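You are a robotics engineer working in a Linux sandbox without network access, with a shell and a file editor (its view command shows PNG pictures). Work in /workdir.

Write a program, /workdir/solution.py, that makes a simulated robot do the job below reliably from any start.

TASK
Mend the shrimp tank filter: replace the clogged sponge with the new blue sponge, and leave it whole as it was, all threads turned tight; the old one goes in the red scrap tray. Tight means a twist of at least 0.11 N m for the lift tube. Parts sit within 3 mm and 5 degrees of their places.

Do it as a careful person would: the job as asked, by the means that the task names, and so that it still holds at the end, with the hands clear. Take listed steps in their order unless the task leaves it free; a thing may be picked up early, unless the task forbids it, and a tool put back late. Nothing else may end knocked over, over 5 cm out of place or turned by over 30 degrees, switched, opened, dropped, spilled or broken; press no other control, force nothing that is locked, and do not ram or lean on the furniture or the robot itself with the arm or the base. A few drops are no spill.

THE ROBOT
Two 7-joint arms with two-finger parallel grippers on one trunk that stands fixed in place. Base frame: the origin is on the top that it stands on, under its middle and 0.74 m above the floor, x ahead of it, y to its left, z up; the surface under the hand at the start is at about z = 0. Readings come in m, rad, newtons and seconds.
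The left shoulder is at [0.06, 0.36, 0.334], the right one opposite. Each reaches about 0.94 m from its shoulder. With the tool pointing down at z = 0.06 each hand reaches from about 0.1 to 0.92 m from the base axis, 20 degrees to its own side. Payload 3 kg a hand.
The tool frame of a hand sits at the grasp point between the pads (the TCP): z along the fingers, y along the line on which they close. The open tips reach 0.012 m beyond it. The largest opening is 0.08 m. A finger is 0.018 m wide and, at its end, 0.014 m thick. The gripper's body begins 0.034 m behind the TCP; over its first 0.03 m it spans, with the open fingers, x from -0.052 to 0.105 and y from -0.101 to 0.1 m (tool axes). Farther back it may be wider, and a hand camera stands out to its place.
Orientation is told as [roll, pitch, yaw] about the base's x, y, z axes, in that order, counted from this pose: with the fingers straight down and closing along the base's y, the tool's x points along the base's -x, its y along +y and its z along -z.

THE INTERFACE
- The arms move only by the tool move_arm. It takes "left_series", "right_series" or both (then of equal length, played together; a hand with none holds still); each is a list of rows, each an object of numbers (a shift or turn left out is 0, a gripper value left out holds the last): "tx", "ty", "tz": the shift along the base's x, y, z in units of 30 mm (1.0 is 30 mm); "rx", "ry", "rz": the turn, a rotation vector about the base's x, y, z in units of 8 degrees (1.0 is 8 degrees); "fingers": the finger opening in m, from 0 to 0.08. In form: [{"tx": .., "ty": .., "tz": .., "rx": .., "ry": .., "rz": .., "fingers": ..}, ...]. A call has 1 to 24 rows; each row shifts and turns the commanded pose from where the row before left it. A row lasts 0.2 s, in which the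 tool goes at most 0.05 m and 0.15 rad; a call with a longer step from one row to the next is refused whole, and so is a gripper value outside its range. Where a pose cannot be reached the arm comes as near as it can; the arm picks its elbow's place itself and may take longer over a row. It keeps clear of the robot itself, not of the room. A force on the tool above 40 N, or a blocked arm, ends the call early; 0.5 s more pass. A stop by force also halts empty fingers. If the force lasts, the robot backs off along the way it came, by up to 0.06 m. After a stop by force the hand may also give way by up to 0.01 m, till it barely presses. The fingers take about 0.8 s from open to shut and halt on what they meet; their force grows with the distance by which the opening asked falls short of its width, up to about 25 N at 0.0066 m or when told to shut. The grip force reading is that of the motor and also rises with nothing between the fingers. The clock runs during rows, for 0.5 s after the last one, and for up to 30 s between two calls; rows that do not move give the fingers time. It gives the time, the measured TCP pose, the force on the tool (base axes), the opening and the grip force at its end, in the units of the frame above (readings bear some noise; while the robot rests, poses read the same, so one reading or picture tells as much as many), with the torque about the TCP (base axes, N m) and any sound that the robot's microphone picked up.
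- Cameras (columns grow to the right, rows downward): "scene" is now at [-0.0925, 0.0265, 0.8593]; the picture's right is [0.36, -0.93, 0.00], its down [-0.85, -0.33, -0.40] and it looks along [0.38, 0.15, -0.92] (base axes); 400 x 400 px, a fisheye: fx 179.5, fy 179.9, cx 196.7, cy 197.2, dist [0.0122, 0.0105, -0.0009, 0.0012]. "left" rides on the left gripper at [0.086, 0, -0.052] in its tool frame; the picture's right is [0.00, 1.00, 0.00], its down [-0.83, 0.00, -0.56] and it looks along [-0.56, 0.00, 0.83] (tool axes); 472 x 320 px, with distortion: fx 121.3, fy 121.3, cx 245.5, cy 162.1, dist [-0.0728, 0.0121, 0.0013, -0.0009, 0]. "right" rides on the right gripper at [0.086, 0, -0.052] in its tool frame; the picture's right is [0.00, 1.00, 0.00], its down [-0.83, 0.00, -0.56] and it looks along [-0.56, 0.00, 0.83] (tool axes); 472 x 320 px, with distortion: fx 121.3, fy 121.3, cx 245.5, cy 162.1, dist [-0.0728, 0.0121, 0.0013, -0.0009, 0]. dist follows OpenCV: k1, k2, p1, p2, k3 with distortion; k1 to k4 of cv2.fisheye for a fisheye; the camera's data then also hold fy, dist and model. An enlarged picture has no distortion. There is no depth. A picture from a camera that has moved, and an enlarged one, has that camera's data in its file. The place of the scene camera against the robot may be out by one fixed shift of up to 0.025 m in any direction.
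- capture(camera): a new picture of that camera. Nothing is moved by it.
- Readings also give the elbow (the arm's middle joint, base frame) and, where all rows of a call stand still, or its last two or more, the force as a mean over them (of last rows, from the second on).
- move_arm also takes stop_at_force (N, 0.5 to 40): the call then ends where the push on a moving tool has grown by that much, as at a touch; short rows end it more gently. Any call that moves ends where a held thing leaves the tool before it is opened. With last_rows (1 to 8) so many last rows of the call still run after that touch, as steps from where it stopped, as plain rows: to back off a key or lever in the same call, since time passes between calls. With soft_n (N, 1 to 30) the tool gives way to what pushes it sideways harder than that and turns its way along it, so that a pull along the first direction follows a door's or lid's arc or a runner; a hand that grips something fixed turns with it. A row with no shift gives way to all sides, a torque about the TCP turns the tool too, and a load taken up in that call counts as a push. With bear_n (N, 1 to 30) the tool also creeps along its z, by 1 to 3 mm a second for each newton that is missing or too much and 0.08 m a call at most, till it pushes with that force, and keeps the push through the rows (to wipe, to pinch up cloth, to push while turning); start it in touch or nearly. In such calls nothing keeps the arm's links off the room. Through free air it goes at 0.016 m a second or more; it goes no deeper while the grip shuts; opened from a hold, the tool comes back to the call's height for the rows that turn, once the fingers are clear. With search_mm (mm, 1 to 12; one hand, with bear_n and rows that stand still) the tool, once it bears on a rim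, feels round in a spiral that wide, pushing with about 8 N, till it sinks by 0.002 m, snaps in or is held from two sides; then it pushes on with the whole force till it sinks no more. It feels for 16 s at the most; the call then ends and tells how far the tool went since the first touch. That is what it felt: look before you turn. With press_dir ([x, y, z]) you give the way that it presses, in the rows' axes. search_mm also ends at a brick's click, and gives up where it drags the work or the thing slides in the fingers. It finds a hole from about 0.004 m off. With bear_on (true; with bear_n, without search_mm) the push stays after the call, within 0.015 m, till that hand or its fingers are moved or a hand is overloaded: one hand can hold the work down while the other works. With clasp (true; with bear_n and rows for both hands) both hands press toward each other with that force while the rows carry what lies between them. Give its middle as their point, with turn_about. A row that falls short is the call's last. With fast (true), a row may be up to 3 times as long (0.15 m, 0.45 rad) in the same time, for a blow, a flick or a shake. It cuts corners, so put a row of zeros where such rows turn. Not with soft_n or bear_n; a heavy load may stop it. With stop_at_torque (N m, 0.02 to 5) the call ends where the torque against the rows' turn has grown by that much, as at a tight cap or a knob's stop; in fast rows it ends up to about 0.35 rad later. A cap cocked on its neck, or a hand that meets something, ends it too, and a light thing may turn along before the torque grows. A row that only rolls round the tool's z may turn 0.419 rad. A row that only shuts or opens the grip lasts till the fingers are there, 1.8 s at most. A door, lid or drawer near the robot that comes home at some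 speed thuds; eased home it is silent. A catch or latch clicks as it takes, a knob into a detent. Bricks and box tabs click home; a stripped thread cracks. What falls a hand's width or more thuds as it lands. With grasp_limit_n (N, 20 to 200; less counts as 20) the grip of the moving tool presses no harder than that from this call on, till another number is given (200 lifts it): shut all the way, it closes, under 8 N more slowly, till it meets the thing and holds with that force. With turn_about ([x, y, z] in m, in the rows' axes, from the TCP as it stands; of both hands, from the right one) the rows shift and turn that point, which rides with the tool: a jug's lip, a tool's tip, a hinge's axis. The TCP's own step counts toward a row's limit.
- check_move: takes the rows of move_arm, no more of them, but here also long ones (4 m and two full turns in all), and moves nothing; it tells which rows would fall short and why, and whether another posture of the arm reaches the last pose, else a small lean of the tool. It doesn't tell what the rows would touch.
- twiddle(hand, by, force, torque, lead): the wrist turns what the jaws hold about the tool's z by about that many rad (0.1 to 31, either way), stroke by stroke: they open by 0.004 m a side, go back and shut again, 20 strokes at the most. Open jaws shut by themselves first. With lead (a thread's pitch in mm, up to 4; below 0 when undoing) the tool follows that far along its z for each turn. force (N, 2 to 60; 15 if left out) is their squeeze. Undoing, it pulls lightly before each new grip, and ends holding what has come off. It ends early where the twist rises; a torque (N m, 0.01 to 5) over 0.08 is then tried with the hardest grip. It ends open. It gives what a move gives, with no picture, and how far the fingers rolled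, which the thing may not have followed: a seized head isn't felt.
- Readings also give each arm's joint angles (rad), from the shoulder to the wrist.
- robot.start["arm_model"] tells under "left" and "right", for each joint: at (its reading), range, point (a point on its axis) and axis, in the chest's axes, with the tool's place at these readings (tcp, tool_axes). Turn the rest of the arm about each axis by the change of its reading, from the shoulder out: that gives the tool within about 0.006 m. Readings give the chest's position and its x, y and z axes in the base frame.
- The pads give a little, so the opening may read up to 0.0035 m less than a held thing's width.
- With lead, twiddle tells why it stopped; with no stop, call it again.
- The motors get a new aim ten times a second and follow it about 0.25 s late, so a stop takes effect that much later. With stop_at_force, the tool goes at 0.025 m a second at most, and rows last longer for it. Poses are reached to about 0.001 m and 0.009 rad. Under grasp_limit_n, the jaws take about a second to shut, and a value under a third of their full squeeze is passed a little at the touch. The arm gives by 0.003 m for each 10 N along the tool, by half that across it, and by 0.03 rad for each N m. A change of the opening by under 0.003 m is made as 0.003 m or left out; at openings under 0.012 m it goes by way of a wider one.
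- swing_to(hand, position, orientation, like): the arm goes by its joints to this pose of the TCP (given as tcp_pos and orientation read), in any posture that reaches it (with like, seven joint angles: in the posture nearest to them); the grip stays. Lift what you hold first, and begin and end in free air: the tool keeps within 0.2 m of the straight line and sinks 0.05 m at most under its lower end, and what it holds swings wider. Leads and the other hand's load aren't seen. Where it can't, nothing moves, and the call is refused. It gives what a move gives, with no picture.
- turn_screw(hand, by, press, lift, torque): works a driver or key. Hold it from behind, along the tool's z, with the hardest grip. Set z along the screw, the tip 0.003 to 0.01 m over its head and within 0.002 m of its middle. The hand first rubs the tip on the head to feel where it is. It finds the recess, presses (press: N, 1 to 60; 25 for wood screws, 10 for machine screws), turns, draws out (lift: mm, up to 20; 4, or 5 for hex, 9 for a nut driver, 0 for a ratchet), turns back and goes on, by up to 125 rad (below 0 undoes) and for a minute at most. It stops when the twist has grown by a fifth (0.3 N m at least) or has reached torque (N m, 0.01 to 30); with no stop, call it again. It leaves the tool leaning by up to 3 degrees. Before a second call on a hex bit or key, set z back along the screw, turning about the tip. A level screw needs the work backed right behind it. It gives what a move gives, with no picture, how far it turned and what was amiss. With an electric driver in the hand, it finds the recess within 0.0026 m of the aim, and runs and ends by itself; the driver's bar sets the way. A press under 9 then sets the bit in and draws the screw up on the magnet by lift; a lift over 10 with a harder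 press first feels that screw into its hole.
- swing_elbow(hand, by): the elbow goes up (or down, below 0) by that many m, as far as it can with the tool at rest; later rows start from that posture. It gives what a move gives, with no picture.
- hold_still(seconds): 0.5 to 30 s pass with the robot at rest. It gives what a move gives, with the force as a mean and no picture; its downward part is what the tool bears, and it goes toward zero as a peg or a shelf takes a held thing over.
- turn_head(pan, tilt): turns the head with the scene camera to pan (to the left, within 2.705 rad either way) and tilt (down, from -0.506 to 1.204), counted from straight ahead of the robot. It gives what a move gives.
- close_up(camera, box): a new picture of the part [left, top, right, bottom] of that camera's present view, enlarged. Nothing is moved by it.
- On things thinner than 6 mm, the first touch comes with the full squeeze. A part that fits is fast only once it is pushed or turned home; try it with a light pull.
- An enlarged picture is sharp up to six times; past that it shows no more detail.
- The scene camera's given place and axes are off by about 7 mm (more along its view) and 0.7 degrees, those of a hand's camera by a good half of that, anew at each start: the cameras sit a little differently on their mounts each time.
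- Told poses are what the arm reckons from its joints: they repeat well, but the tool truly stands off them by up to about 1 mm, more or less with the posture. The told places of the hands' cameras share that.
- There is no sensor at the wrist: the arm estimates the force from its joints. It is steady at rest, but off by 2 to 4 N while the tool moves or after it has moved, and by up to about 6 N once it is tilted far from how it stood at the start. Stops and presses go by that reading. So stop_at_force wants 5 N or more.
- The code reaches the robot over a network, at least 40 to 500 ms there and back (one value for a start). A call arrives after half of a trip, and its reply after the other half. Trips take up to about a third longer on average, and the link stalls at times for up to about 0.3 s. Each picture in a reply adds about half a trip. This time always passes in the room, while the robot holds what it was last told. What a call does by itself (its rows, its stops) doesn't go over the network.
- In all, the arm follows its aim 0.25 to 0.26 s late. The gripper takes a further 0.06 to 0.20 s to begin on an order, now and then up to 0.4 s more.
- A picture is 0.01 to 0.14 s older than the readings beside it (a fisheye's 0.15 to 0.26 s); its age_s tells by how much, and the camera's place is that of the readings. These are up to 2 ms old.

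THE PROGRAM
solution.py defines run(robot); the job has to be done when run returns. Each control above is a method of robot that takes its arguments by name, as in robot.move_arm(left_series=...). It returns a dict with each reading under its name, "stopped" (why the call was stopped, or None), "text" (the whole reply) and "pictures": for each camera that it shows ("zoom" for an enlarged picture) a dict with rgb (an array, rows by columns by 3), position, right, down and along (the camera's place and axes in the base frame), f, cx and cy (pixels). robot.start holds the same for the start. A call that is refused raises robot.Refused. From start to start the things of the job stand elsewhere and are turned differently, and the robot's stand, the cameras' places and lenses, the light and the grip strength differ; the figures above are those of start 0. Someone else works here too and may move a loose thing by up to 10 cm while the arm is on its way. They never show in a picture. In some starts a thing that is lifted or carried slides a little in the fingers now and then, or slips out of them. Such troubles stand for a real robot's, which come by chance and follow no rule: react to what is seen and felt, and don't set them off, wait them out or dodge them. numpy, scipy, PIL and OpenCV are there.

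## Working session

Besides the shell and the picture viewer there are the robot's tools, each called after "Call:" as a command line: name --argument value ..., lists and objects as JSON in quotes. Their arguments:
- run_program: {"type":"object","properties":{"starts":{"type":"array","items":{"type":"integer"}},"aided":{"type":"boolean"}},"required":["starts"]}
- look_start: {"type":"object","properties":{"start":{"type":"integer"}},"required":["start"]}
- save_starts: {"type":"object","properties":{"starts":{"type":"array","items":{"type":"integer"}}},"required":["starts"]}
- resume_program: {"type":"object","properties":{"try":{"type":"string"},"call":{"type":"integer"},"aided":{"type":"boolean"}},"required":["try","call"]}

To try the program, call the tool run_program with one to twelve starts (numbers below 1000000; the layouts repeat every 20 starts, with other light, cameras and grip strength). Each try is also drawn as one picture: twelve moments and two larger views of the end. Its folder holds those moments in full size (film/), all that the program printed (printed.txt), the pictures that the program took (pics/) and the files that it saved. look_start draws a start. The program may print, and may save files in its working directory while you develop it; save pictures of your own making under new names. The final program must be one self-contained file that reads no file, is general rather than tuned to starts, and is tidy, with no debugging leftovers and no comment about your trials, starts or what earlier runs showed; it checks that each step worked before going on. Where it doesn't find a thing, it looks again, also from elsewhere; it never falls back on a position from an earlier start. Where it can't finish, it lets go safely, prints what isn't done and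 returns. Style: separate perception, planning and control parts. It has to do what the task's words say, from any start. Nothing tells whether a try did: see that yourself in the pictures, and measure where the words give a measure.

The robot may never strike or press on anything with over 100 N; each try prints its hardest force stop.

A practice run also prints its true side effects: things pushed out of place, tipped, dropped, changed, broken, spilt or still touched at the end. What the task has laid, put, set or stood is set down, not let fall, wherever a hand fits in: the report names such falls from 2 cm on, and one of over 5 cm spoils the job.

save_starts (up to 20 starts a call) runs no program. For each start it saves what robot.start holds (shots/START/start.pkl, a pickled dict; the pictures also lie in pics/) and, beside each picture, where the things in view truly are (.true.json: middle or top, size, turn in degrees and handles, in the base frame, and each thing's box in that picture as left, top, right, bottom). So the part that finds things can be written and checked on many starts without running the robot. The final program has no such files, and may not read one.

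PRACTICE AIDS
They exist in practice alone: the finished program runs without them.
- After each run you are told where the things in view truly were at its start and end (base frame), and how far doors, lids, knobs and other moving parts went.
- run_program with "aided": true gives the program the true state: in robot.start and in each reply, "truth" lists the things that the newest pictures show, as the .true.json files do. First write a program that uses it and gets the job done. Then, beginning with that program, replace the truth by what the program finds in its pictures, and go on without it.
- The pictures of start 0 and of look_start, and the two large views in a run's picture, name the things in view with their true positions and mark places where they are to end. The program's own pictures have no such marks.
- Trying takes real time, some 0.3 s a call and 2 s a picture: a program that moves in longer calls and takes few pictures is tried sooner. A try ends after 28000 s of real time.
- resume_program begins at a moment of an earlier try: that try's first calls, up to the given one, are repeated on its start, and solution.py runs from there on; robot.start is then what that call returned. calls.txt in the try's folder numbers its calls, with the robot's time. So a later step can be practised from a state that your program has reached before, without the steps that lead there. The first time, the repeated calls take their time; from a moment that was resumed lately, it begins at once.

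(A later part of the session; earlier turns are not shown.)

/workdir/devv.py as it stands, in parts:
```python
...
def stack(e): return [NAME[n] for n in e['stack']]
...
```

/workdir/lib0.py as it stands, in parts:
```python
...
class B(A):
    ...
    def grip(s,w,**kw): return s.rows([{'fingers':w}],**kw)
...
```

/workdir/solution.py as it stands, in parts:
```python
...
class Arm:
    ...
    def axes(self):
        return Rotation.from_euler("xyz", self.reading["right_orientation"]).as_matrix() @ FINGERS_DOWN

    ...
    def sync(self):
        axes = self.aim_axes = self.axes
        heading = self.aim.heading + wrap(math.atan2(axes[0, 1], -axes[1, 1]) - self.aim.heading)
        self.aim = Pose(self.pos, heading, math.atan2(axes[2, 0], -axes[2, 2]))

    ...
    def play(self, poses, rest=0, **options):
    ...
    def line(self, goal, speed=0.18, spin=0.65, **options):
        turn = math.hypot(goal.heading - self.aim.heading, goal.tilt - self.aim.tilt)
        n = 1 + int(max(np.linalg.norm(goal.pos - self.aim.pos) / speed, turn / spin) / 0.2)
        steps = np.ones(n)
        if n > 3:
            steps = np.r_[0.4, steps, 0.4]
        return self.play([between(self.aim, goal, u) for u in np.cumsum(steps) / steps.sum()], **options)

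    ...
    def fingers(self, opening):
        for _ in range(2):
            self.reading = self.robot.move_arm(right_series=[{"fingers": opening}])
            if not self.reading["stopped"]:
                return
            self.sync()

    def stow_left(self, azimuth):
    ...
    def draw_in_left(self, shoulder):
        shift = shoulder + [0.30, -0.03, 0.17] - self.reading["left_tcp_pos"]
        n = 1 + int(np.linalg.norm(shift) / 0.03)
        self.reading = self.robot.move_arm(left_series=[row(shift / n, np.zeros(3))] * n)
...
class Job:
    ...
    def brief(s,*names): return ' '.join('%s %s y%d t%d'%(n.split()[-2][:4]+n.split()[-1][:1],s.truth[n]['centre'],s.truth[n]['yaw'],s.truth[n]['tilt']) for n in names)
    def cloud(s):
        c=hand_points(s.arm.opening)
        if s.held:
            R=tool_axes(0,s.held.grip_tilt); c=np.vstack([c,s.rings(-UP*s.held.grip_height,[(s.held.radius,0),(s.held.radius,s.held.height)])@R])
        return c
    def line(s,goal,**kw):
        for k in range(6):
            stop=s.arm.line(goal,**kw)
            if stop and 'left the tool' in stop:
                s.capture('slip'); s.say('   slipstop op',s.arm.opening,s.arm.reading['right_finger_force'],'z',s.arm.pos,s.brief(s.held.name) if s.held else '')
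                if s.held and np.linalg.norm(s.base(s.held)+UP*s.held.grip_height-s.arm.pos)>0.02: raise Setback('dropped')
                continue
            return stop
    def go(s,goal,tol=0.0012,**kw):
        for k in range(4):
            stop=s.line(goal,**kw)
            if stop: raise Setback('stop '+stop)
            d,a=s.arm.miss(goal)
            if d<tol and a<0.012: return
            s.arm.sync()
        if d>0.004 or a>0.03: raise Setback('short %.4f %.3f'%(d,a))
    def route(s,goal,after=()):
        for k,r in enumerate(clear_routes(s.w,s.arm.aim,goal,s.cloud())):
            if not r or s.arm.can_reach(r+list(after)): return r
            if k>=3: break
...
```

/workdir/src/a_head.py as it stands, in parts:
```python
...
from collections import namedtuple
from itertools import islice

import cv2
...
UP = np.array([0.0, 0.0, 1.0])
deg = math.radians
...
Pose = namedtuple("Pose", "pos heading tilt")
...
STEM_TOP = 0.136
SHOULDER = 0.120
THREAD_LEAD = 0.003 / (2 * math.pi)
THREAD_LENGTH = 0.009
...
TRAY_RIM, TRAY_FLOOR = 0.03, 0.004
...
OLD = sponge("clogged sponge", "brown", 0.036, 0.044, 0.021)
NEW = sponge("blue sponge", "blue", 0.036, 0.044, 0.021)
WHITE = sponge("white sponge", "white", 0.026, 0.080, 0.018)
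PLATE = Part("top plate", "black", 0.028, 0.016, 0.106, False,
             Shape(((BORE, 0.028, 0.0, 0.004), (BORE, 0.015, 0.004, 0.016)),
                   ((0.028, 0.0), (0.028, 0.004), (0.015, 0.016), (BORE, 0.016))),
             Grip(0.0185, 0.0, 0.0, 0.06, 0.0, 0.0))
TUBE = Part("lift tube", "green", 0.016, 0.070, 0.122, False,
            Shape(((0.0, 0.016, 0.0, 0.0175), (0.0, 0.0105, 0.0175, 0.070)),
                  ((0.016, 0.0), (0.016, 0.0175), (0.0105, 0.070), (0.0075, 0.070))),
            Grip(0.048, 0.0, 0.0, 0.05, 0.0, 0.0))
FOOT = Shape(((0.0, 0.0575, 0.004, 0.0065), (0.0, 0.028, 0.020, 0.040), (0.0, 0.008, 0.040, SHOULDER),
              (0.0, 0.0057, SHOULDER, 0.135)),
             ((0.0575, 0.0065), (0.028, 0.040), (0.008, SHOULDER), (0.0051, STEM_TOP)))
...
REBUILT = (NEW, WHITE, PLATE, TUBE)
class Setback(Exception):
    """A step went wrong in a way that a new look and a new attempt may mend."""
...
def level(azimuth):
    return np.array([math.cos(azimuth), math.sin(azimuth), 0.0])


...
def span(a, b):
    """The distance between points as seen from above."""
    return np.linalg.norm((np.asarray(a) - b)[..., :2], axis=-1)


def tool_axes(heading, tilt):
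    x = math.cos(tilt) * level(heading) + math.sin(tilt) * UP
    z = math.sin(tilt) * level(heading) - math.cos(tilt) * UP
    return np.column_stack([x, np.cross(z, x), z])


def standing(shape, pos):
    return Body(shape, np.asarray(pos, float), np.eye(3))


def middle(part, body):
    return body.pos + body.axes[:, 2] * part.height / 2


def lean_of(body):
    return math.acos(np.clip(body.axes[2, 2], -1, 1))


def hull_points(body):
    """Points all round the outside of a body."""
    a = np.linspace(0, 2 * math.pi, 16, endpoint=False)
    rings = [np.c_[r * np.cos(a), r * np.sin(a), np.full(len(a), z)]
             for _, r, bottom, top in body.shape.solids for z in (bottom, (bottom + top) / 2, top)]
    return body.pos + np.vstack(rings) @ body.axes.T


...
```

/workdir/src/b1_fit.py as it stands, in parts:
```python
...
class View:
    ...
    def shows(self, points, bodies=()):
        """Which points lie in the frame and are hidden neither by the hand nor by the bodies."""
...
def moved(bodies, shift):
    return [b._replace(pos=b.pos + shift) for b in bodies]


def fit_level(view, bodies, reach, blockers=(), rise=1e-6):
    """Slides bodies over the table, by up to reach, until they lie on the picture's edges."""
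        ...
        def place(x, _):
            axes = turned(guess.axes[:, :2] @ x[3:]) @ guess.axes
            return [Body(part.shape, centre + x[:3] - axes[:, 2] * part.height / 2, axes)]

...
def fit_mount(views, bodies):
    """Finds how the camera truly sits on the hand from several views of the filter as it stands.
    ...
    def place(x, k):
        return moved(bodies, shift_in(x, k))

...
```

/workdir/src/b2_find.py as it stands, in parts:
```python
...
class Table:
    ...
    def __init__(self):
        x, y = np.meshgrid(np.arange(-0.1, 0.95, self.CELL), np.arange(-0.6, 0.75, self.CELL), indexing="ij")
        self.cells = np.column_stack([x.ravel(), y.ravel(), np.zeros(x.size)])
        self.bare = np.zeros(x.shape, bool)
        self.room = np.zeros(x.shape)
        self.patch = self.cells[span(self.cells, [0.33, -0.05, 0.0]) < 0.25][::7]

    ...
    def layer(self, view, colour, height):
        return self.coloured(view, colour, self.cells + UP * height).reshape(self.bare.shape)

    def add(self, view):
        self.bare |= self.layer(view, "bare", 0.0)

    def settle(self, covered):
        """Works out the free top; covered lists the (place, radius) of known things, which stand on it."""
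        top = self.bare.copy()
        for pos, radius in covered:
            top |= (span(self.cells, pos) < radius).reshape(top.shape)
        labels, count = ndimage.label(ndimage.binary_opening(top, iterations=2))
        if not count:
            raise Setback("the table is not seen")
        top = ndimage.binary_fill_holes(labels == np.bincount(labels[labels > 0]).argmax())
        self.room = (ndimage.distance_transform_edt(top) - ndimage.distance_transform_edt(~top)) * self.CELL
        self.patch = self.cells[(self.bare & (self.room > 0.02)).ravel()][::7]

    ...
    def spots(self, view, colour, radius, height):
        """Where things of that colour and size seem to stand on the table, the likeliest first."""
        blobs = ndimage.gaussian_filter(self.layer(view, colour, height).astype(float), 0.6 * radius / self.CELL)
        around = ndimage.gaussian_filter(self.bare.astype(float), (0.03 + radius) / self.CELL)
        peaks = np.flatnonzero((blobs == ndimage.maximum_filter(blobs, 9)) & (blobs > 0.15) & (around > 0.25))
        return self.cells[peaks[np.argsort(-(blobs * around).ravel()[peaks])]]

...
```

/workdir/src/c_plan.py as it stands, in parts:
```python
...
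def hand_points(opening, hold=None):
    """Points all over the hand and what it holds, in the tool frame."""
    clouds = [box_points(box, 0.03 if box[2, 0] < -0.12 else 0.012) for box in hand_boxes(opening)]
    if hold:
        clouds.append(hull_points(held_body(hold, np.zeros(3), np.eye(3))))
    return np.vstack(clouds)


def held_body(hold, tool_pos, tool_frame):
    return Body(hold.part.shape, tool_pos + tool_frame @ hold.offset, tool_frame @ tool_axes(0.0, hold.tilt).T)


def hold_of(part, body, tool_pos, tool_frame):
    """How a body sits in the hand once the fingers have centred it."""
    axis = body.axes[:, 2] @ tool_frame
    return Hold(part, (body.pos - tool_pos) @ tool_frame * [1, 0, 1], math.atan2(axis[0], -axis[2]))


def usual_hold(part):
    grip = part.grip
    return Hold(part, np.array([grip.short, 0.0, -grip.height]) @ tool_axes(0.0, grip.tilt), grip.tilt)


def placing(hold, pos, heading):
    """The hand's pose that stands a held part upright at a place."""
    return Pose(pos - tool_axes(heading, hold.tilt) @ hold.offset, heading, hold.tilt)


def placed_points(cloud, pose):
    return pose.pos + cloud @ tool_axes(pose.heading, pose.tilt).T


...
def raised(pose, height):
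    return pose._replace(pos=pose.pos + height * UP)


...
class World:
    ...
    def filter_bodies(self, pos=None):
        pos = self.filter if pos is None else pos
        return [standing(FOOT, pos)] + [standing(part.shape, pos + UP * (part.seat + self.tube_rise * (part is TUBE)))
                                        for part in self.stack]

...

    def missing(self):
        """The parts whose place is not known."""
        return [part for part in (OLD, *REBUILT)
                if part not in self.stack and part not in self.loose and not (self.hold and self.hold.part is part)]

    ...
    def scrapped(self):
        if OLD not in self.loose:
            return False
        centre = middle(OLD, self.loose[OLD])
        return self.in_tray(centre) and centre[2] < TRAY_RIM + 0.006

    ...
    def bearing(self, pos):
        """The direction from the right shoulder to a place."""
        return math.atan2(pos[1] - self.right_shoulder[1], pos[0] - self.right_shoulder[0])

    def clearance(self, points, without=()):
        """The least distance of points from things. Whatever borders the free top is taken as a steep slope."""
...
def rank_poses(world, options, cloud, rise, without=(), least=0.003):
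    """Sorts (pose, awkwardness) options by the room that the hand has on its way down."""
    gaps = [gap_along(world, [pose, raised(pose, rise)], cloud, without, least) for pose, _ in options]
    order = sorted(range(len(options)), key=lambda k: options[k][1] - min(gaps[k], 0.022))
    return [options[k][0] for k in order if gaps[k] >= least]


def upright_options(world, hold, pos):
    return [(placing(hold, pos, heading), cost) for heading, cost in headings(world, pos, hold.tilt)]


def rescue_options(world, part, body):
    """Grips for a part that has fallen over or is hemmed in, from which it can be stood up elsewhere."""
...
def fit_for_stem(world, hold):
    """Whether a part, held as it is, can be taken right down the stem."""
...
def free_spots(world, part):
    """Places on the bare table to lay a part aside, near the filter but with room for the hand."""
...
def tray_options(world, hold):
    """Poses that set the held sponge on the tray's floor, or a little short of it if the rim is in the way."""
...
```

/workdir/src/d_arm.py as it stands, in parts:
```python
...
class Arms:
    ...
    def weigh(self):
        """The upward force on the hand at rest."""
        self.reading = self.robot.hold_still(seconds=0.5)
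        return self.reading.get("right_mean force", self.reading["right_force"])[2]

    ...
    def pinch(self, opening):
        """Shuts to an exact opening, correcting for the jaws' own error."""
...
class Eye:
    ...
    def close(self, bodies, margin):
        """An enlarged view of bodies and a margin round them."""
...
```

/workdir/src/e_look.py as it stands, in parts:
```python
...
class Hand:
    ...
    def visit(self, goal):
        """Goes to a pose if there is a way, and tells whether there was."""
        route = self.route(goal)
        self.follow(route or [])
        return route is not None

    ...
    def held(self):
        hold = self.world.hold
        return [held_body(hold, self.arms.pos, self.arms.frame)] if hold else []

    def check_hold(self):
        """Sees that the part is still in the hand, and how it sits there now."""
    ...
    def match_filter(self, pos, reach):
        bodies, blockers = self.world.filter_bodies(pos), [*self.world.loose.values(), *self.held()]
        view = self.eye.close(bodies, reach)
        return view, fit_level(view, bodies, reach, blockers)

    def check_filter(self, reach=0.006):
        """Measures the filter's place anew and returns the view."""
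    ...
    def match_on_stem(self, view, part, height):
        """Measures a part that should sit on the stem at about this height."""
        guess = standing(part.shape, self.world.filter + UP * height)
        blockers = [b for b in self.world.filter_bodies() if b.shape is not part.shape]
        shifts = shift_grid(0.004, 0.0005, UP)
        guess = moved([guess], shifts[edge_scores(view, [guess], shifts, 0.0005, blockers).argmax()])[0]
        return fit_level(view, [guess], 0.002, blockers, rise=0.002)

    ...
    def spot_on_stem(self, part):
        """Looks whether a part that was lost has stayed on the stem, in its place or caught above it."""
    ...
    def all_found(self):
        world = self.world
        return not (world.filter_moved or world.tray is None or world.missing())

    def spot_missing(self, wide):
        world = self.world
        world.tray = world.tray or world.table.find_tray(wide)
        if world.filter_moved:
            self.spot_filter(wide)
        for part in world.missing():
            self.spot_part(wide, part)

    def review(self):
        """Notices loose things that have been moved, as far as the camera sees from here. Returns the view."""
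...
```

```bash
cd /workdir && cat > src/f_job.py <<'E'


PRESS = 0.0035
STALL_TORQUE = 0.25
TUBE_CLEAR = 0.04
NUDGES = [np.zeros(3)] + [r * level(a) for r, count in ((0.0013, 5), (0.0026, 8))
                          for a in np.linspace(0, 2 * math.pi, count, endpoint=False)]


class Job(Hand):
    """The steps of the job. The next one is always chosen from what is known, so any can be taken again."""

    def __init__(self, robot):
        super().__init__(robot)
        self.robot = robot
        self.far_views = []
        self.calibrated = False
        self.twists = None
        self.first_rise = None
        self.cocked = False
        self.checked = False

    def next_step(self):
        world, hold = self.world, self.world.hold
        if not world.mapped:
            return self.survey
        if not self.all_found():
            return self.search
        if not self.calibrated:
            return self.calibrate
        wanted = next((part for part in REBUILT if part not in world.stack), None) if world.scrapped() else None
        if hold:
            if hold.part is OLD:
                return self.scrap
            return self.mount if hold.part is wanted and fit_for_stem(world, hold) else self.park
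        if TUBE in world.stack and (OLD in world.stack or self.cocked):
            return self.unscrew
        caught = [part for part, body in world.loose.items() if world.on_stem(body.pos)]
        if caught or wanted or not world.scrapped():
            return partial(self.take, caught[0] if caught else world.stack[-1] if OLD in world.stack else wanted or OLD)
        if not world.tight:
            return self.tighten
        return None if self.checked else self.inspect

    # ---- getting to know the scene

    def survey(self):
        world, arms = self.world, self.arms
        arms.draw_in_left(world.left_shoulder)
        arms.stow_left(deg(-40))
        for k, pose in enumerate(LOOKOUTS + FURTHER_LOOKOUTS):
            if (k < len(LOOKOUTS) or not self.all_found()) and self.visit(pose):
                wide = self.eye.wide()
                world.table.add(wide)
                self.spot_missing(wide)
                if world.filter is not None:
                    view, match = self.match_filter(world.filter, 0.016)
                    if match.score > GOOD_MATCH:
                        self.far_views.append(view)
        if not self.all_found():
            raise Setback("not everything is to be seen")
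        world.draw_map()
        away = world.filter - world.left_shoulder
        arms.stow_left(math.atan2(away[1], away[0]))

    def search(self):
        self.rise(max(0.0, 0.25 - self.arms.pos[2]), speed=0.12)
        for pose in [self.arms.aim] + LOOKOUTS + FURTHER_LOOKOUTS:
            if self.visit(pose):
                if not self.world.filter_moved:
                    for part in self.world.missing():
                        self.spot_on_stem(part)
                self.spot_missing(self.eye.wide())
                if self.all_found():
                    return
        raise Setback("not everything is to be seen")

    def calibrate(self):
        """Looks at the filter from all round, to learn how the camera sits on the hand."""
        world = self.world
        low, high = self.twist_range()
        views = []
        for heading in (high, (low + high) / 2, low):
            if not self.visit(Pose(world.filter + UP * 0.225, heading, 0.0)):
                raise Setback("there is no way round the filter")
            world.table.add(self.eye.wide())
            views.append(self.eye.close(world.filter_bodies(), 0.012))
        mount, matches = fit_mount(views + self.far_views, world.filter_bodies())
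        if min(match.score for match in matches[:3]) < GOOD_MATCH:
            world.filter_moved, self.far_views = True, []
            raise Setback("the views of the filter do not agree")
        self.eye.mount, world.filter, self.calibrated = mount, matches[2].body.pos * [1, 1, 0], True
        world.draw_map()

    def twist_range(self):
        """The least and the greatest heading between which the hand can turn the tube."""
        world = self.world
        if self.twists is None or span(self.twists[0], world.filter) > 0.012:
            tried = world.bearing(world.filter) + np.radians(np.arange(90, 351, 20))
            poses = [placing(usual_hold(TUBE), world.filter + UP * TUBE.seat, heading) for heading in tried]
            labels, count = ndimage.label([
                world.clearance(placed_points(hand_points(TUBE.grip.wide), pose), (FOOT,)) > 0.003
                and self.route(raised(pose, 0.06), [pose]) is not None for pose in poses])
            run = tried[labels == np.bincount(labels[labels > 0]).argmax()] if count else []
            if len(run) < 4:
                raise Setback("there is no room to turn the tube")
            self.twists = world.filter, run[0] + deg(10), run[-1] - deg(10)
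        return self.twists[1:]

    # ---- the thread

    def measure_tube(self):
        """Measures where the stem is and how far up its thread the tube stands."""
        world = self.world
        match = self.match_on_stem(self.check_filter(), TUBE, TUBE.seat + world.tube_rise)
        if match.score < GOOD_MATCH:
            world.stack.remove(TUBE)
            raise Setback("the tube is not on the stem")
        world.tube_rise = match.body.pos[2] - TUBE.seat
        self.first_rise = world.tube_rise if self.first_rise is None else self.first_rise

    def grip_tube(self, heading):
        """Takes a new grip on the tube, true to the stem's axis."""
        world, arms = self.world, self.arms

        def pose():
            return placing(usual_hold(TUBE), world.filter + UP * (TUBE.seat + world.tube_rise), heading)

        if np.linalg.norm(arms.pos - pose().pos) > 0.008:
            if not self.visit(raised(pose(), 0.055)):
                raise Setback("there is no way to the tube")
            arms.fingers(TUBE.grip.wide)
            self.measure_tube()
            self.go(raised(pose(), 0.055))
            self.lower(pose())
        else:
            self.go(pose()._replace(heading=arms.aim.heading))
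            self.go(pose(), spin=1.9)
        self.measure_tube()
        if span(arms.pos, world.filter) > 0.0006:
            self.go(pose(), within=0.0007)
        arms.fingers(0.0)
        if not 0.017 < arms.opening < 0.024:
            raise Setback("the fingers have missed the tube")

    def twist(self, heading, spin, **options):
        """Turns the gripped tube along its thread, with a push that keeps the foot still. Tells the kind of stop."""
        world, arms = self.world, self.arms
        hold, start = world.hold or usual_hold(TUBE), arms.aim
        foot = start.pos + tool_axes(start.heading, start.tilt) @ hold.offset - UP * PRESS
        path = np.linspace(start.heading, heading, 2 + int(abs(heading - start.heading) / spin / ROW_TIME))
        poses = [placing(hold, foot + UP * THREAD_LEAD * (h - start.heading), h) for h in path]
        stop = arms.line(poses[0], speed=0.01) or arms.play(poses[1:], **options) or arms.line(raised(poses[-1], PRESS))
        world.tube_rise = np.clip(world.tube_rise + THREAD_LEAD * (arms.aim.heading - start.heading), -0.001, THREAD_LENGTH)
        return stop

    def let_go_of_tube(self):
        self.arms.fingers(TUBE_CLEAR)
        self.arms.sync()
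        self.world.hold = None

    def unscrew(self):
        world, arms = self.world, self.arms
        low, high = self.twist_range()
        world.tight = False
        needed = (THREAD_LENGTH - world.tube_rise) / THREAD_LEAD + deg(100)
        for stroke in range(1, math.ceil((needed + deg(1000)) / (high - low)) + 1):
            self.grip_tube(low)
            load = arms.weigh()
            stop = self.twist(high, 1.2)
            if not stop and stroke * (high - low) > needed and self.tube_comes_off(load):
                return
            self.let_go_of_tube()
        raise Setback("the tube does not come off")

    def tube_comes_off(self, load):
        """Pulls lightly, and goes on to lift the tube if the filter neither weighs on it nor comes along."""
        world, arms = self.world, self.arms
        start = arms.aim
        arms.line(raised(start, 0.004), speed=0.01)
        if arms.weigh() > load - 4.0:
            arms.line(raised(start, 0.012), speed=0.02)
            world.stack.remove(TUBE)
            world.hold = usual_hold(TUBE)
            bodies = world.filter_bodies()
            view = self.eye.close(bodies, 0.006)
            down, up = (fit_level(view, moved(bodies, UP * lift), 0.003, self.held()) for lift in (0.0, 0.010))
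            if down.score > up.score:
                self.cocked = False
                self.lift_clear()
                return True
            world.stack.append(TUBE)
        arms.line(start, speed=0.01)
        return False

    def tighten(self):
        """Screws the tube down until it stalls on its seat again and again."""
        world, arms = self.world, self.arms
        low, high = self.twist_range()
        idle = 0.0
        for _ in range(30):
            if not world.hold:
                self.grip_tube(high)
            before, start, stalls = world.tube_rise, arms.aim.heading, 0
            while stalls < 3 and arms.aim.heading > low + deg(3):
                last = arms.aim.heading
                stop = self.twist(low, 0.65, stop_at_torque=STALL_TORQUE)
                stalls = 0 if not stop else stalls + 1 if last - arms.aim.heading < deg(25) else 1
            swept = start - arms.aim.heading
            self.let_go_of_tube()
            self.measure_tube()
            idle = idle + swept if before - world.tube_rise < 0.4 * swept * THREAD_LEAD else 0.0
            if world.tube_rise < self.first_rise + 0.001 and (stalls == 3 or idle > deg(200)):
                world.tight = True
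                self.rise(0.055)
                return
            if stalls == 3 or idle > deg(700):
                break
        self.cocked = True
        raise Setback("the tube does not run down its thread")

    # ---- taking and leaving

    def lower(self, pose):
        if not self.line(pose, stop_at_force=8):
            raise Setback("the hand met something on its way down")
        self.go(pose)

    def touch_down(self, pose):
        """Lowers the held part, gently at the last, until it rests at about this pose."""
        if not self.line(raised(pose, 0.004), stop_at_force=8) and self.arms.pos[2] > pose.pos[2] + 0.008:
            raise Setback(f"the {self.world.hold.part.name} met something on its way down")
        self.line(raised(pose, -0.001 if self.world.hold.part.soft else -0.002), speed=0.005, stop_at_force=6)

    def release(self, rise):
        part, self.world.hold = self.world.hold.part, None
        self.arms.fingers(release_opening(part))
        self.rise(rise)

    def lift_clear(self):
        """Lifts the held part clear of the stem or the table, and sees that it is still there."""
        for _ in range(3):
            (body,) = self.held()
            floor = STEM_TOP + 0.01 if span(body.pos, self.world.filter) < 0.03 else 0.02
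            short = floor - hull_points(body)[:, 2].min()
            if short > 0:
                self.rise(short, speed=0.04)
            self.check_hold()
            if short < 0.003:
                return

    def measure(self, part, body, reach):
        """Looks at a part that is about to be taken and returns where it is now."""
        world = self.world
        if part in world.stack:
            self.check_filter()
            return standing(part.shape, world.filter + UP * part.seat)
        if world.on_stem(body.pos):
            match = self.match_on_stem(self.eye.close([body], reach), part, body.pos[2])
        else:
            match = self.match_part(part, middle(part, body), reach)
        if match.score < GOOD_MATCH:
            del world.loose[part]
            raise Setback(f"the {part.name} is not where it was")
        world.loose[part] = match.body
        return match.body

    def take(self, part):
        world, arms = self.world, self.arms
        body = world.loose.get(part) or standing(part.shape, world.filter + UP * part.seat)
        on_stem = world.on_stem(body.pos)
        rise = max(0.05, STEM_TOP + 0.01 - body.pos[2]) if on_stem else 0.05
        rank = partial(rank_poses, world, cloud=hand_points(part.grip.wide), rise=rise, without=(part, FOOT)[:1 + on_stem])
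        pose = None
        if lean_of(body) < deg(8):
            pose = self.approach(rank(upright_options(world, usual_hold(part), body.pos)), rise, part.grip.wide)
        if pose is None and not on_stem:
            pose = self.approach(rank(rescue_options(world, part, body)), rise, part.grip.wide)
        if pose is None:
            raise Setback(f"there is no way to the {part.name}")
        arms.fingers(part.grip.wide)
        self.review()
        for height, reach in ((rise, 0.014), (0.0, 0.008))[:2 - on_stem]:
            last, body = body, self.measure(part, body, reach)
            shift = middle(part, body) - middle(part, last)
            if np.linalg.norm(shift) > reach or body.axes[:, 2] @ last.axes[:, 2] < math.cos(deg(12)):
                raise Setback(f"the {part.name} has moved")
            if height or np.linalg.norm(shift) > 0.002:
                pose = pose._replace(pos=pose.pos + shift * [1, 1, 0])
                self.go(raised(pose, height), within=0.0008)
                self.lower(pose)
        if part.soft and on_stem:
            arms.pinch(part.grip.on_stem)
        else:
            arms.fingers(part.grip.carry)
        world.hold = hold_of(part, body, arms.pos, arms.frame)
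        world.loose.pop(part, None)
        if part in world.stack:
            world.stack.remove(part)
        if part.soft and on_stem:
            self.line(raised(pose, max(0.0, SHOULDER + 0.012 - body.pos[2])), speed=0.06)
            arms.fingers(part.grip.carry)
        self.lift_clear()

    def set_down(self, pose, floor):
        """Sets the held part down from where it hovers over a pose, and sees where it has come to stand."""
        world, part = self.world, self.world.hold.part
        spot = held_body(world.hold, pose.pos, tool_axes(pose.heading, pose.tilt)).pos
        self.review()
        self.check_hold()
        pose = placing(world.hold, spot, pose.heading)
        self.go(raised(pose, max(0.01, self.arms.pos[2] - pose.pos[2])))
        self.touch_down(pose)
        self.release(0.05)
        world.loose[part] = standing(part.shape, np.r_[spot[:2], floor])
        self.measure(part, world.loose[part], 0.008)

    def park(self):
        world, hold = self.world, self.world.hold
        opening = release_opening(hold.part)
        for spot in free_spots(world, hold.part):
            poses = rank_poses(world, upright_options(world, hold, spot), self.cloud(opening), 0.03)
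            pose = self.approach(poses, 0.03, opening)
            if pose is not None:
                return self.set_down(pose, 0.0)
        raise Setback(f"there is no place for the {hold.part.name}")

    def scrap(self):
        world = self.world
        poses = rank_poses(world, tray_options(world, world.hold), self.cloud(release_opening(OLD)), 0.0, least=0.001)
        pose = self.approach(poses, 0.045)
        if pose is None:
            if abs(world.hold.tilt) > deg(25):
                return self.park()
            raise Setback("there is no way into the tray")
        self.set_down(pose, TRAY_FLOOR)

    def feel_down(self, heading, top, bottom):
        """Takes the held part's underside down the stem between two heights, trying round about if it catches."""
        world = self.world
        for nudge in NUDGES:
            self.go(placing(world.hold, world.filter + nudge + UP * top, heading), within=0.0007, speed=0.02)
            free = self.line(placing(world.hold, world.filter + nudge + UP * bottom, heading), speed=0.01, stop_at_force=6)
            if world.hold.part.soft or not free:
                self.check_hold()
            if free and self.held()[0].pos[2] < bottom + 0.0035:
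                return nudge
            self.rise(max(0.0, top - self.held()[0].pos[2]), speed=0.02)
            if not fit_for_stem(world, world.hold):
                break
        raise Setback(f"the {world.hold.part.name} does not go on the stem")

    def mount(self):
        world, arms, part = self.world, self.arms, self.world.hold.part
        above = STEM_TOP + 0.008
        rise = above - part.seat
        options = upright_options(world, world.hold, world.filter + UP * part.seat)
        if part is TUBE:
            options = [(placing(world.hold, world.filter + UP * part.seat, self.twist_range()[1]), 0.0)]
        poses = rank_poses(world, options, hand_points(release_opening(part)), rise, (FOOT,))
        pose = next((p for p in poses[:12] if self.route(raised(p, rise), [p]) is not None), None)
        if pose is None:
            raise Setback(f"there is no way to the stem for the {part.name}")
        hover = raised(pose, rise)
        sidesteps = [0.06 * level(pose.heading + deg(a)) for a in (180, 135, 225, 90, 270)] if part.soft else []
        if not any(self.visit(hover._replace(pos=hover.pos + step)) for step in sidesteps + [np.zeros(3)]):
            raise Setback(f"there is no way to the stem for the {part.name}")
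        self.check_hold()
        self.review()
        self.check_filter()
        if not self.visit(placing(world.hold, world.filter + UP * above, pose.heading)):
            raise Setback(f"there is no way to the stem for the {part.name}")
        self.check_hold()
        if not fit_for_stem(world, world.hold):
            return
        if part is TUBE:
            nudge = self.feel_down(pose.heading, above, STEM_TOP - 0.0025)
            self.touch_down(placing(world.hold, world.filter + nudge + UP * (part.seat + THREAD_LENGTH), pose.heading))
            world.stack.append(TUBE)
            world.tube_rise = THREAD_LENGTH
            return self.tighten()
        if part.soft:
            self.feel_down(pose.heading, above, SHOULDER + 0.007)
            arms.pinch(part.grip.on_stem)
        nudge = self.feel_down(pose.heading, SHOULDER + 0.007 if part.soft else above, SHOULDER - 0.007)
        self.touch_down(placing(world.hold, world.filter + nudge + UP * part.seat, pose.heading))
        self.release(rise)
        self.spot_on_stem(part)
        if part not in world.stack:
            raise Setback(f"the {part.name} is not in its place")

    # ---- the end, and setbacks

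    def inspect(self):
        """Sees from aside that every part is in its place and the old sponge in the tray."""
        world = self.world
        if not any(self.visit(pose) for pose in LOOKOUTS):
            raise Setback("there is no way to stand clear")
        self.review()
        view = self.check_filter()
        for part in REBUILT:
            match = self.match_on_stem(view, part, part.seat)
            if match.score > GOOD_MATCH and abs(match.body.pos[2] - part.seat) > 0.003:
                print(f"The {part.name} seems to sit {1000 * (match.body.pos[2] - part.seat):.0f} mm off its place.")
        self.checked = True

    def back_off(self):
        """After a setback: frees the hand and lifts it to where it can look about."""
        world, arms = self.world, self.arms
        arms.sync()
        if world.hold and world.hold.part is TUBE and TUBE in world.stack:
            world.hold = None
        if world.hold:
            self.lift_clear()
            return
        arms.fingers(min(0.08, max(0.05, arms.opening + 0.016)))
        near_filter = world.filter is not None and span(arms.pos, world.filter) < 0.06
        self.rise(max(0.0, (0.225 if near_filter else 0.11) - arms.pos[2]))

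    def undone(self):
        world = self.world
        left = [] if world.scrapped() else ["the clogged sponge is not in the scrap tray"]
        left += [f"the {part.name} is not in its place" for part in REBUILT if part not in world.stack]
        return left + ([] if world.tight else ["the lift tube is not tightened over the new sponge"])

    def give_up(self):
        """Leaves nothing in the hand."""
        try:
            if self.world.hold:
                self.park()
        except (Setback, self.robot.Refused):
            self.arms.sync()
            if self.world.hold:
                self.arms.line(raised(self.arms.aim, 0.002 - hull_points(self.held()[0])[:, 2].min()), stop_at_force=6)
                self.arms.fingers(0.08)
                self.arms.line(raised(self.arms.aim, 0.08))

    def do(self):
        setbacks, shaken = 0, False
        for _ in range(120):
            step = self.back_off if shaken else self.next_step()
            if step is None or setbacks > 24:
                break
            try:
                step()
                shaken = False
            except (Setback, self.robot.Refused) as setback:
                print(f"Setback: {setback}.")
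                setbacks, shaken = setbacks + 1, True
        if self.undone():
            self.give_up()
            print("Not done: " + "; ".join(self.undone()) + ".")
        else:
            print("The filter is mended and the clogged sponge is in the scrap tray.")


def run(robot):
    Job(robot).do()
E
python3 - <<'E'
s=open('src/a_head.py').read()
s=s.replace("from itertools import islice\n","from functools import partial\nfrom itertools import islice\n")
open('src/a_head.py','w').write(s)
s=open('src/c_plan.py').read()
s=s.replace('''def placing(hold''','''def release_opening(part):
    return 0.068 if part.soft else part.grip.wide


def placing(hold''')
s=s.replace('''    def missing(self):''','''    def draw_map(self):
        covered = [(self.filter, 0.07), (self.tray.pos, 0.085)] + [(body.pos, 0.04) for body in self.loose.values()]
        self.table.settle(self.bodies(), covered)
        self.mapped = True

    def missing(self):''')
open('src/c_plan.py','w').write(s)
s=open('src/b2_find.py').read()
a=s.index("    def add(self, view):"); b=s.index("        for pos, radius in covered:")
s=s[:a]+'''    def add(self, view):
        self.layers.append((view, self.layer(view, "bare", 0.0)))
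        self.bare |= self.layers[-1][1]

    def settle(self, bodies, covered):
        """Works out the free top by a vote of the views. The (place, radius) pairs in covered belong to it."""
        votes = sum(np.where(bare, 1, -1) * view.shows(self.cells, bodies).reshape(bare.shape) for view, bare in self.layers)
        top = self.bare & (votes >= 0)
'''+s[b:]
s=s.replace("        self.room = np.zeros(x.shape)\n","        self.layers = []\n        self.room = np.zeros(x.shape)\n")
s=s.replace("        peaks = np.flatnonzero((blobs == ndimage.maximum_filter(blobs, 9)) & (blobs > 0.15) & (around > 0.25))","        on_table = (around > 0.25) & (self.room > -0.01)\n        peaks = np.flatnonzero((blobs == ndimage.maximum_filter(blobs, 9)) & (blobs > 0.15) & on_table)")
open('src/b2_find.py','w').write(s)
E
cat > src/z_dev.py <<'E'


# ---------------- development wrapper (never part of the final file) ----------------
import pickle, traceback, time
np.set_printoptions(precision=1, suppress=True, linewidth=200)
TN = {TUBE: 'lift tube', PLATE: 'filter top plate', WHITE: 'white sponge', OLD: 'clogged sponge', NEW: 'blue sponge'}
class Spy:
    def __init__(s, robot):
        s.r = robot; s.start = robot.start; s.Refused = robot.Refused; s.truth = {}; s.clock = 0; s.log = []; s.lines = []; s.job = None; s.n = 0; s.tag = []; s.brief = []
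        s.note(robot.start)
    def note(s, r):
        for x in r.get('truth') or []: s.truth[x['name']] = x
        s.clock = r.get('clock', s.clock)
    def say(s, *a): s.lines.append('%4d %6.1f %s%s' % (s.n, s.clock, ' ' * len(s.tag), ' '.join(map(str, a))))
    def __getattr__(s, name):
        def call(**kw):
            s.n += 1; r = getattr(s.r, name)(**kw); s.note(r)
            if r.get('stopped'): s.say('STOP', name, {k: v for k, v in kw.items() if 'series' not in k}, r['stopped'][:110], r['right_tcp_pos'], r['right_force'])
            for key, c in (r.get('pictures') or {}).items():
                j = s.job; a = j.arms; w = j.world
                s.log.append(dict(tag='/'.join(s.tag), n=s.n, pic={k: v for k, v in c.items() if k != 'rgb'}, jpg=cv2.imencode('.png', c['rgb'])[1], truth=dict(s.truth), fresh=[x['name'] for x in r.get('truth') or []],
                                  pos=a.pos, axes=a.frame, opening=a.opening, held=w.hold and w.hold.part.name, stack=[p.name for p in w.stack], mount=j.eye.mount, filter=w.filter, rise=w.tube_rise))
            return r
        return call
    def t(s, name):
        x = s.truth.get(name); return x and np.array(x['centre'])
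    def tb(s, name):
        x = s.truth.get(name); return '' if not x else '[%s y%d t%d]' % (x['centre'], x['yaw'], x['tilt'])
def mm(v): return np.round(np.asarray(v) * 1000, 1)
def watch(spy, job):
    w, a = job.world, job.arms
    def err(part, body):
        t = spy.t(TN[part]); return '' if t is None else 'err %s tilt %.0f/%d' % (mm(middle(part, body) - t), math.degrees(lean_of(body)), spy.truth[TN[part]]['tilt'])
    def ferr():
        t = spy.t('sponge filter foot'); return '' if t is None or w.filter is None else 'ferr %s y%d' % (mm((w.filter - t)[:2]), spy.truth['sponge filter foot']['yaw'])
    def rel(p): return p and 'rel %d tilt %d at %s' % (round(math.degrees(p.heading - w.bearing(p.pos))), round(math.degrees(p.tilt)), mm(p.pos))
    def hold():
        h = w.hold
        return h and '%s d%s tilt %.1f op %.4f f%.1f %s' % (h.part.name, mm((h.offset - usual_hold(h.part).offset) @ tool_axes(0, h.part.grip.tilt).T), math.degrees(h.tilt), a.opening, a.squeeze, err(h.part, job.held()[0]))
    after = dict(check_hold=lambda r, *x: hold(), match_filter=lambda r, *x: 'score %.2f' % r[1].score, check_filter=lambda r, *x: ferr(),
                 match_part=lambda r, p, *x: '%s score %.2f %s' % (p.name, r.score, err(p, r.body)), match_on_stem=lambda r, v, p, *x: '%s score %.2f z %.4f %s' % (p.name, r.score, r.body.pos[2], err(p, r.body)),
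                 approach=lambda r, *x: rel(r), twist=lambda r, *x: '%s head %d z %.4f F %.1f T %s' % (r, math.degrees(a.aim.heading), a.pos[2], a.reading['right_force'][2], a.reading['right_wrist_torque'][2]),
                 measure_tube=lambda r, *x: 'rise %.4f %s' % (w.tube_rise, spy.tb('lift tube')), tube_comes_off=lambda r, *x: r, feel_down=lambda r, *x: mm(r),
                 calibrate=lambda r: '%s %s %s range %s' % (mm(job.eye.mount[:3]), np.round(np.degrees(job.eye.mount[3:]), 2).tolist(), ferr(), np.degrees(np.array(job.twists[1:]) - w.bearing(w.filter))),
                 survey=lambda r: '%s tray %s far %d' % (ferr(), None if spy.t('red scrap tray') is None else mm((w.tray.pos - spy.t('red scrap tray'))[:2]), len(job.far_views)))
    for name in list(after) + 'search unscrew tighten take park scrap mount inspect back_off give_up review spot_on_stem spot_part'.split():
        def wrapped(*x, name=name, f=getattr(job, name), **k):
            top = not spy.tag
            if top: spy.say('==', name, *[p.name for p in x], w.hold.part.name if w.hold else '')
            spy.tag.append(name)
            try: r = f(*x, **k)
            except BaseException as e:
                if top: spy.say('!!', repr(e)[:200]); spy.brief.append('%s@%d:%s' % (name, spy.n, str(e)[:60]))
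                raise
            finally: spy.tag.pop()
            if name in after: spy.say(name, after[name](r, *x))
            return r
        setattr(job, name, wrapped)
    g = globals(); fh = g['fit_held']
    def fit_held2(*x, **k):
        m = fh(*x, **k); spy.say('fit_held', '%.2f' % m.score, 'lean %.1f' % math.degrees(lean_of(m.body)), k or ''); return m
    g['fit_held'] = fit_held2
def run(robot):
    spy = Spy(robot); job = spy.job = Job(spy); watch(spy, job); g = globals(); g['print'] = lambda *x: spy.say('PRINT', *x)
    try:
        if 'PREPARE' in g: PREPARE(spy, job)
        job.do()
    except Exception:
        spy.say(traceback.format_exc()); spy.brief.append('CRASH ' + traceback.format_exc()[-300:])
    finally:
        del g['print']
        open('trace.txt', 'w').write('\n'.join(spy.lines) + '\n'); pickle.dump(spy.log, open('log.pkl', 'wb'))
        cv2.imwrite('map.png', np.clip(128 + job.world.table.room * 800, 0, 255).astype('u1')[::-1, ::-1])
        print('undone', job.undone(), '|', ' | '.join(spy.brief[:8]))
E
cat > build.py <<'E'
import sys
parts=['a_head','b1_fit','b2_find','c_plan','d_arm','e_look','f_job']+sys.argv[1:]
open('/workdir/solution.py','w').write(''.join(open('/workdir/src/%s.py'%p).read() for p in parts))
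E
python3 build.py z_dev && python3 -m pyflakes solution.py 2>/dev/null | head; python3 -c "
exec(open('/workdir/solution.py').read()); print('ok')"
```

```text
ok
```

Call:
run_program --starts '[42,56]' --aided true

```text
start 42: the program ran to its end; ended at 578 s after 479 calls; force stops 0; side effects: none; picture: runs/015_start42/film.png
truly, at the start (base frame, m): sponge filter foot middle [0.234, 0.142, 0.068], turned -55.0 degrees; filter stone basket middle [0.234, 0.142, 0.032], turned -55.0 degrees; blue sponge middle [0.373, 0.008, 0.018], turned 37.0 degrees; white sponge middle [0.234, 0.142, 0.093], turned -55.0 degrees; filter top plate middle [0.234, 0.142, 0.114], turned -55.0 degrees; lift tube middle [0.234, 0.142, 0.157], turned -55.0 degrees; clogged sponge middle [0.234, 0.142, 0.062], turned -55.0 degrees; filter scrap top [0.517, -0.101, 0.004], turned -53.0 degrees; sponge filter leaflet middle [0.458, 0.272, 0.133], turned -38.0 degrees; red scrap tray middle [0.517, -0.101, 0.015], turned -53.0 degrees
truly, at the end (base frame, m): sponge filter foot middle [0.232, 0.15, 0.068], turned -114.0 degrees; filter stone basket middle [0.232, 0.151, 0.032], turned -114.0 degrees; blue sponge middle [0.232, 0.151, 0.062], turned -152.0 degrees; white sponge middle [0.232, 0.151, 0.093], turned -109.0 degrees; filter top plate middle [0.232, 0.151, 0.114], turned -111.0 degrees; lift tube middle [0.232, 0.15, 0.157], turned 178.0 degrees; clogged sponge middle [0.527, -0.111, 0.022], turned -93.0 degrees; filter scrap top [0.517, -0.101, 0.004], turned -53.0 degrees; sponge filter leaflet middle [0.458, 0.272, 0.133], turned -38.0 degrees; red scrap tray middle [0.517, -0.101, 0.015], turned -53.0 degrees
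undone [] | park@180:the white sponge has slipped from the hand | take@300:something has been moved

start 56: the program ran to its end; ended at 761 s after 618 calls; force stops 0; side effects: none; picture: runs/015_start56/film.png
truly, at the start (base frame, m): sponge filter foot middle [0.196, 0.266, 0.068], turned -75.0 degrees; filter stone basket middle [0.196, 0.266, 0.032], turned -75.0 degrees; blue sponge middle [0.258, 0.12, 0.018], turned 140.0 degrees; white sponge middle [0.196, 0.266, 0.093], turned -75.0 degrees; filter top plate middle [0.196, 0.266, 0.114], turned -75.0 degrees; lift tube middle [0.196, 0.266, 0.157], turned -75.0 degrees; clogged sponge middle [0.196, 0.266, 0.062], turned -75.0 degrees; filter scrap top [0.435, 0.015, 0.004], turned -28.0 degrees; sponge filter leaflet middle [0.371, 0.442, 0.133], turned -50.0 degrees; red scrap tray middle [0.435, 0.015, 0.015], turned -28.0 degrees
truly, at the end (base frame, m): sponge filter foot middle [0.204, 0.284, 0.068], turned -144.0 degrees; filter stone basket middle [0.205, 0.284, 0.032], turned -144.0 degrees; blue sponge middle [0.205, 0.285, 0.062], turned 63.0 degrees; white sponge middle [0.205, 0.284, 0.093], turned 62.0 degrees; filter top plate middle [0.205, 0.284, 0.114], turned -166.0 degrees; lift tube middle [0.204, 0.284, 0.157], turned -132.0 degrees; clogged sponge middle [0.432, 0.013, 0.022], turned -106.0 degrees; filter scrap top [0.435, 0.015, 0.004], turned -28.0 degrees; red scrap tray middle [0.435, 0.015, 0.015], turned -28.0 degrees; sponge filter leaflet middle [0.371, 0.442, 0.133], turned -50.0 degrees
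undone [] |
```

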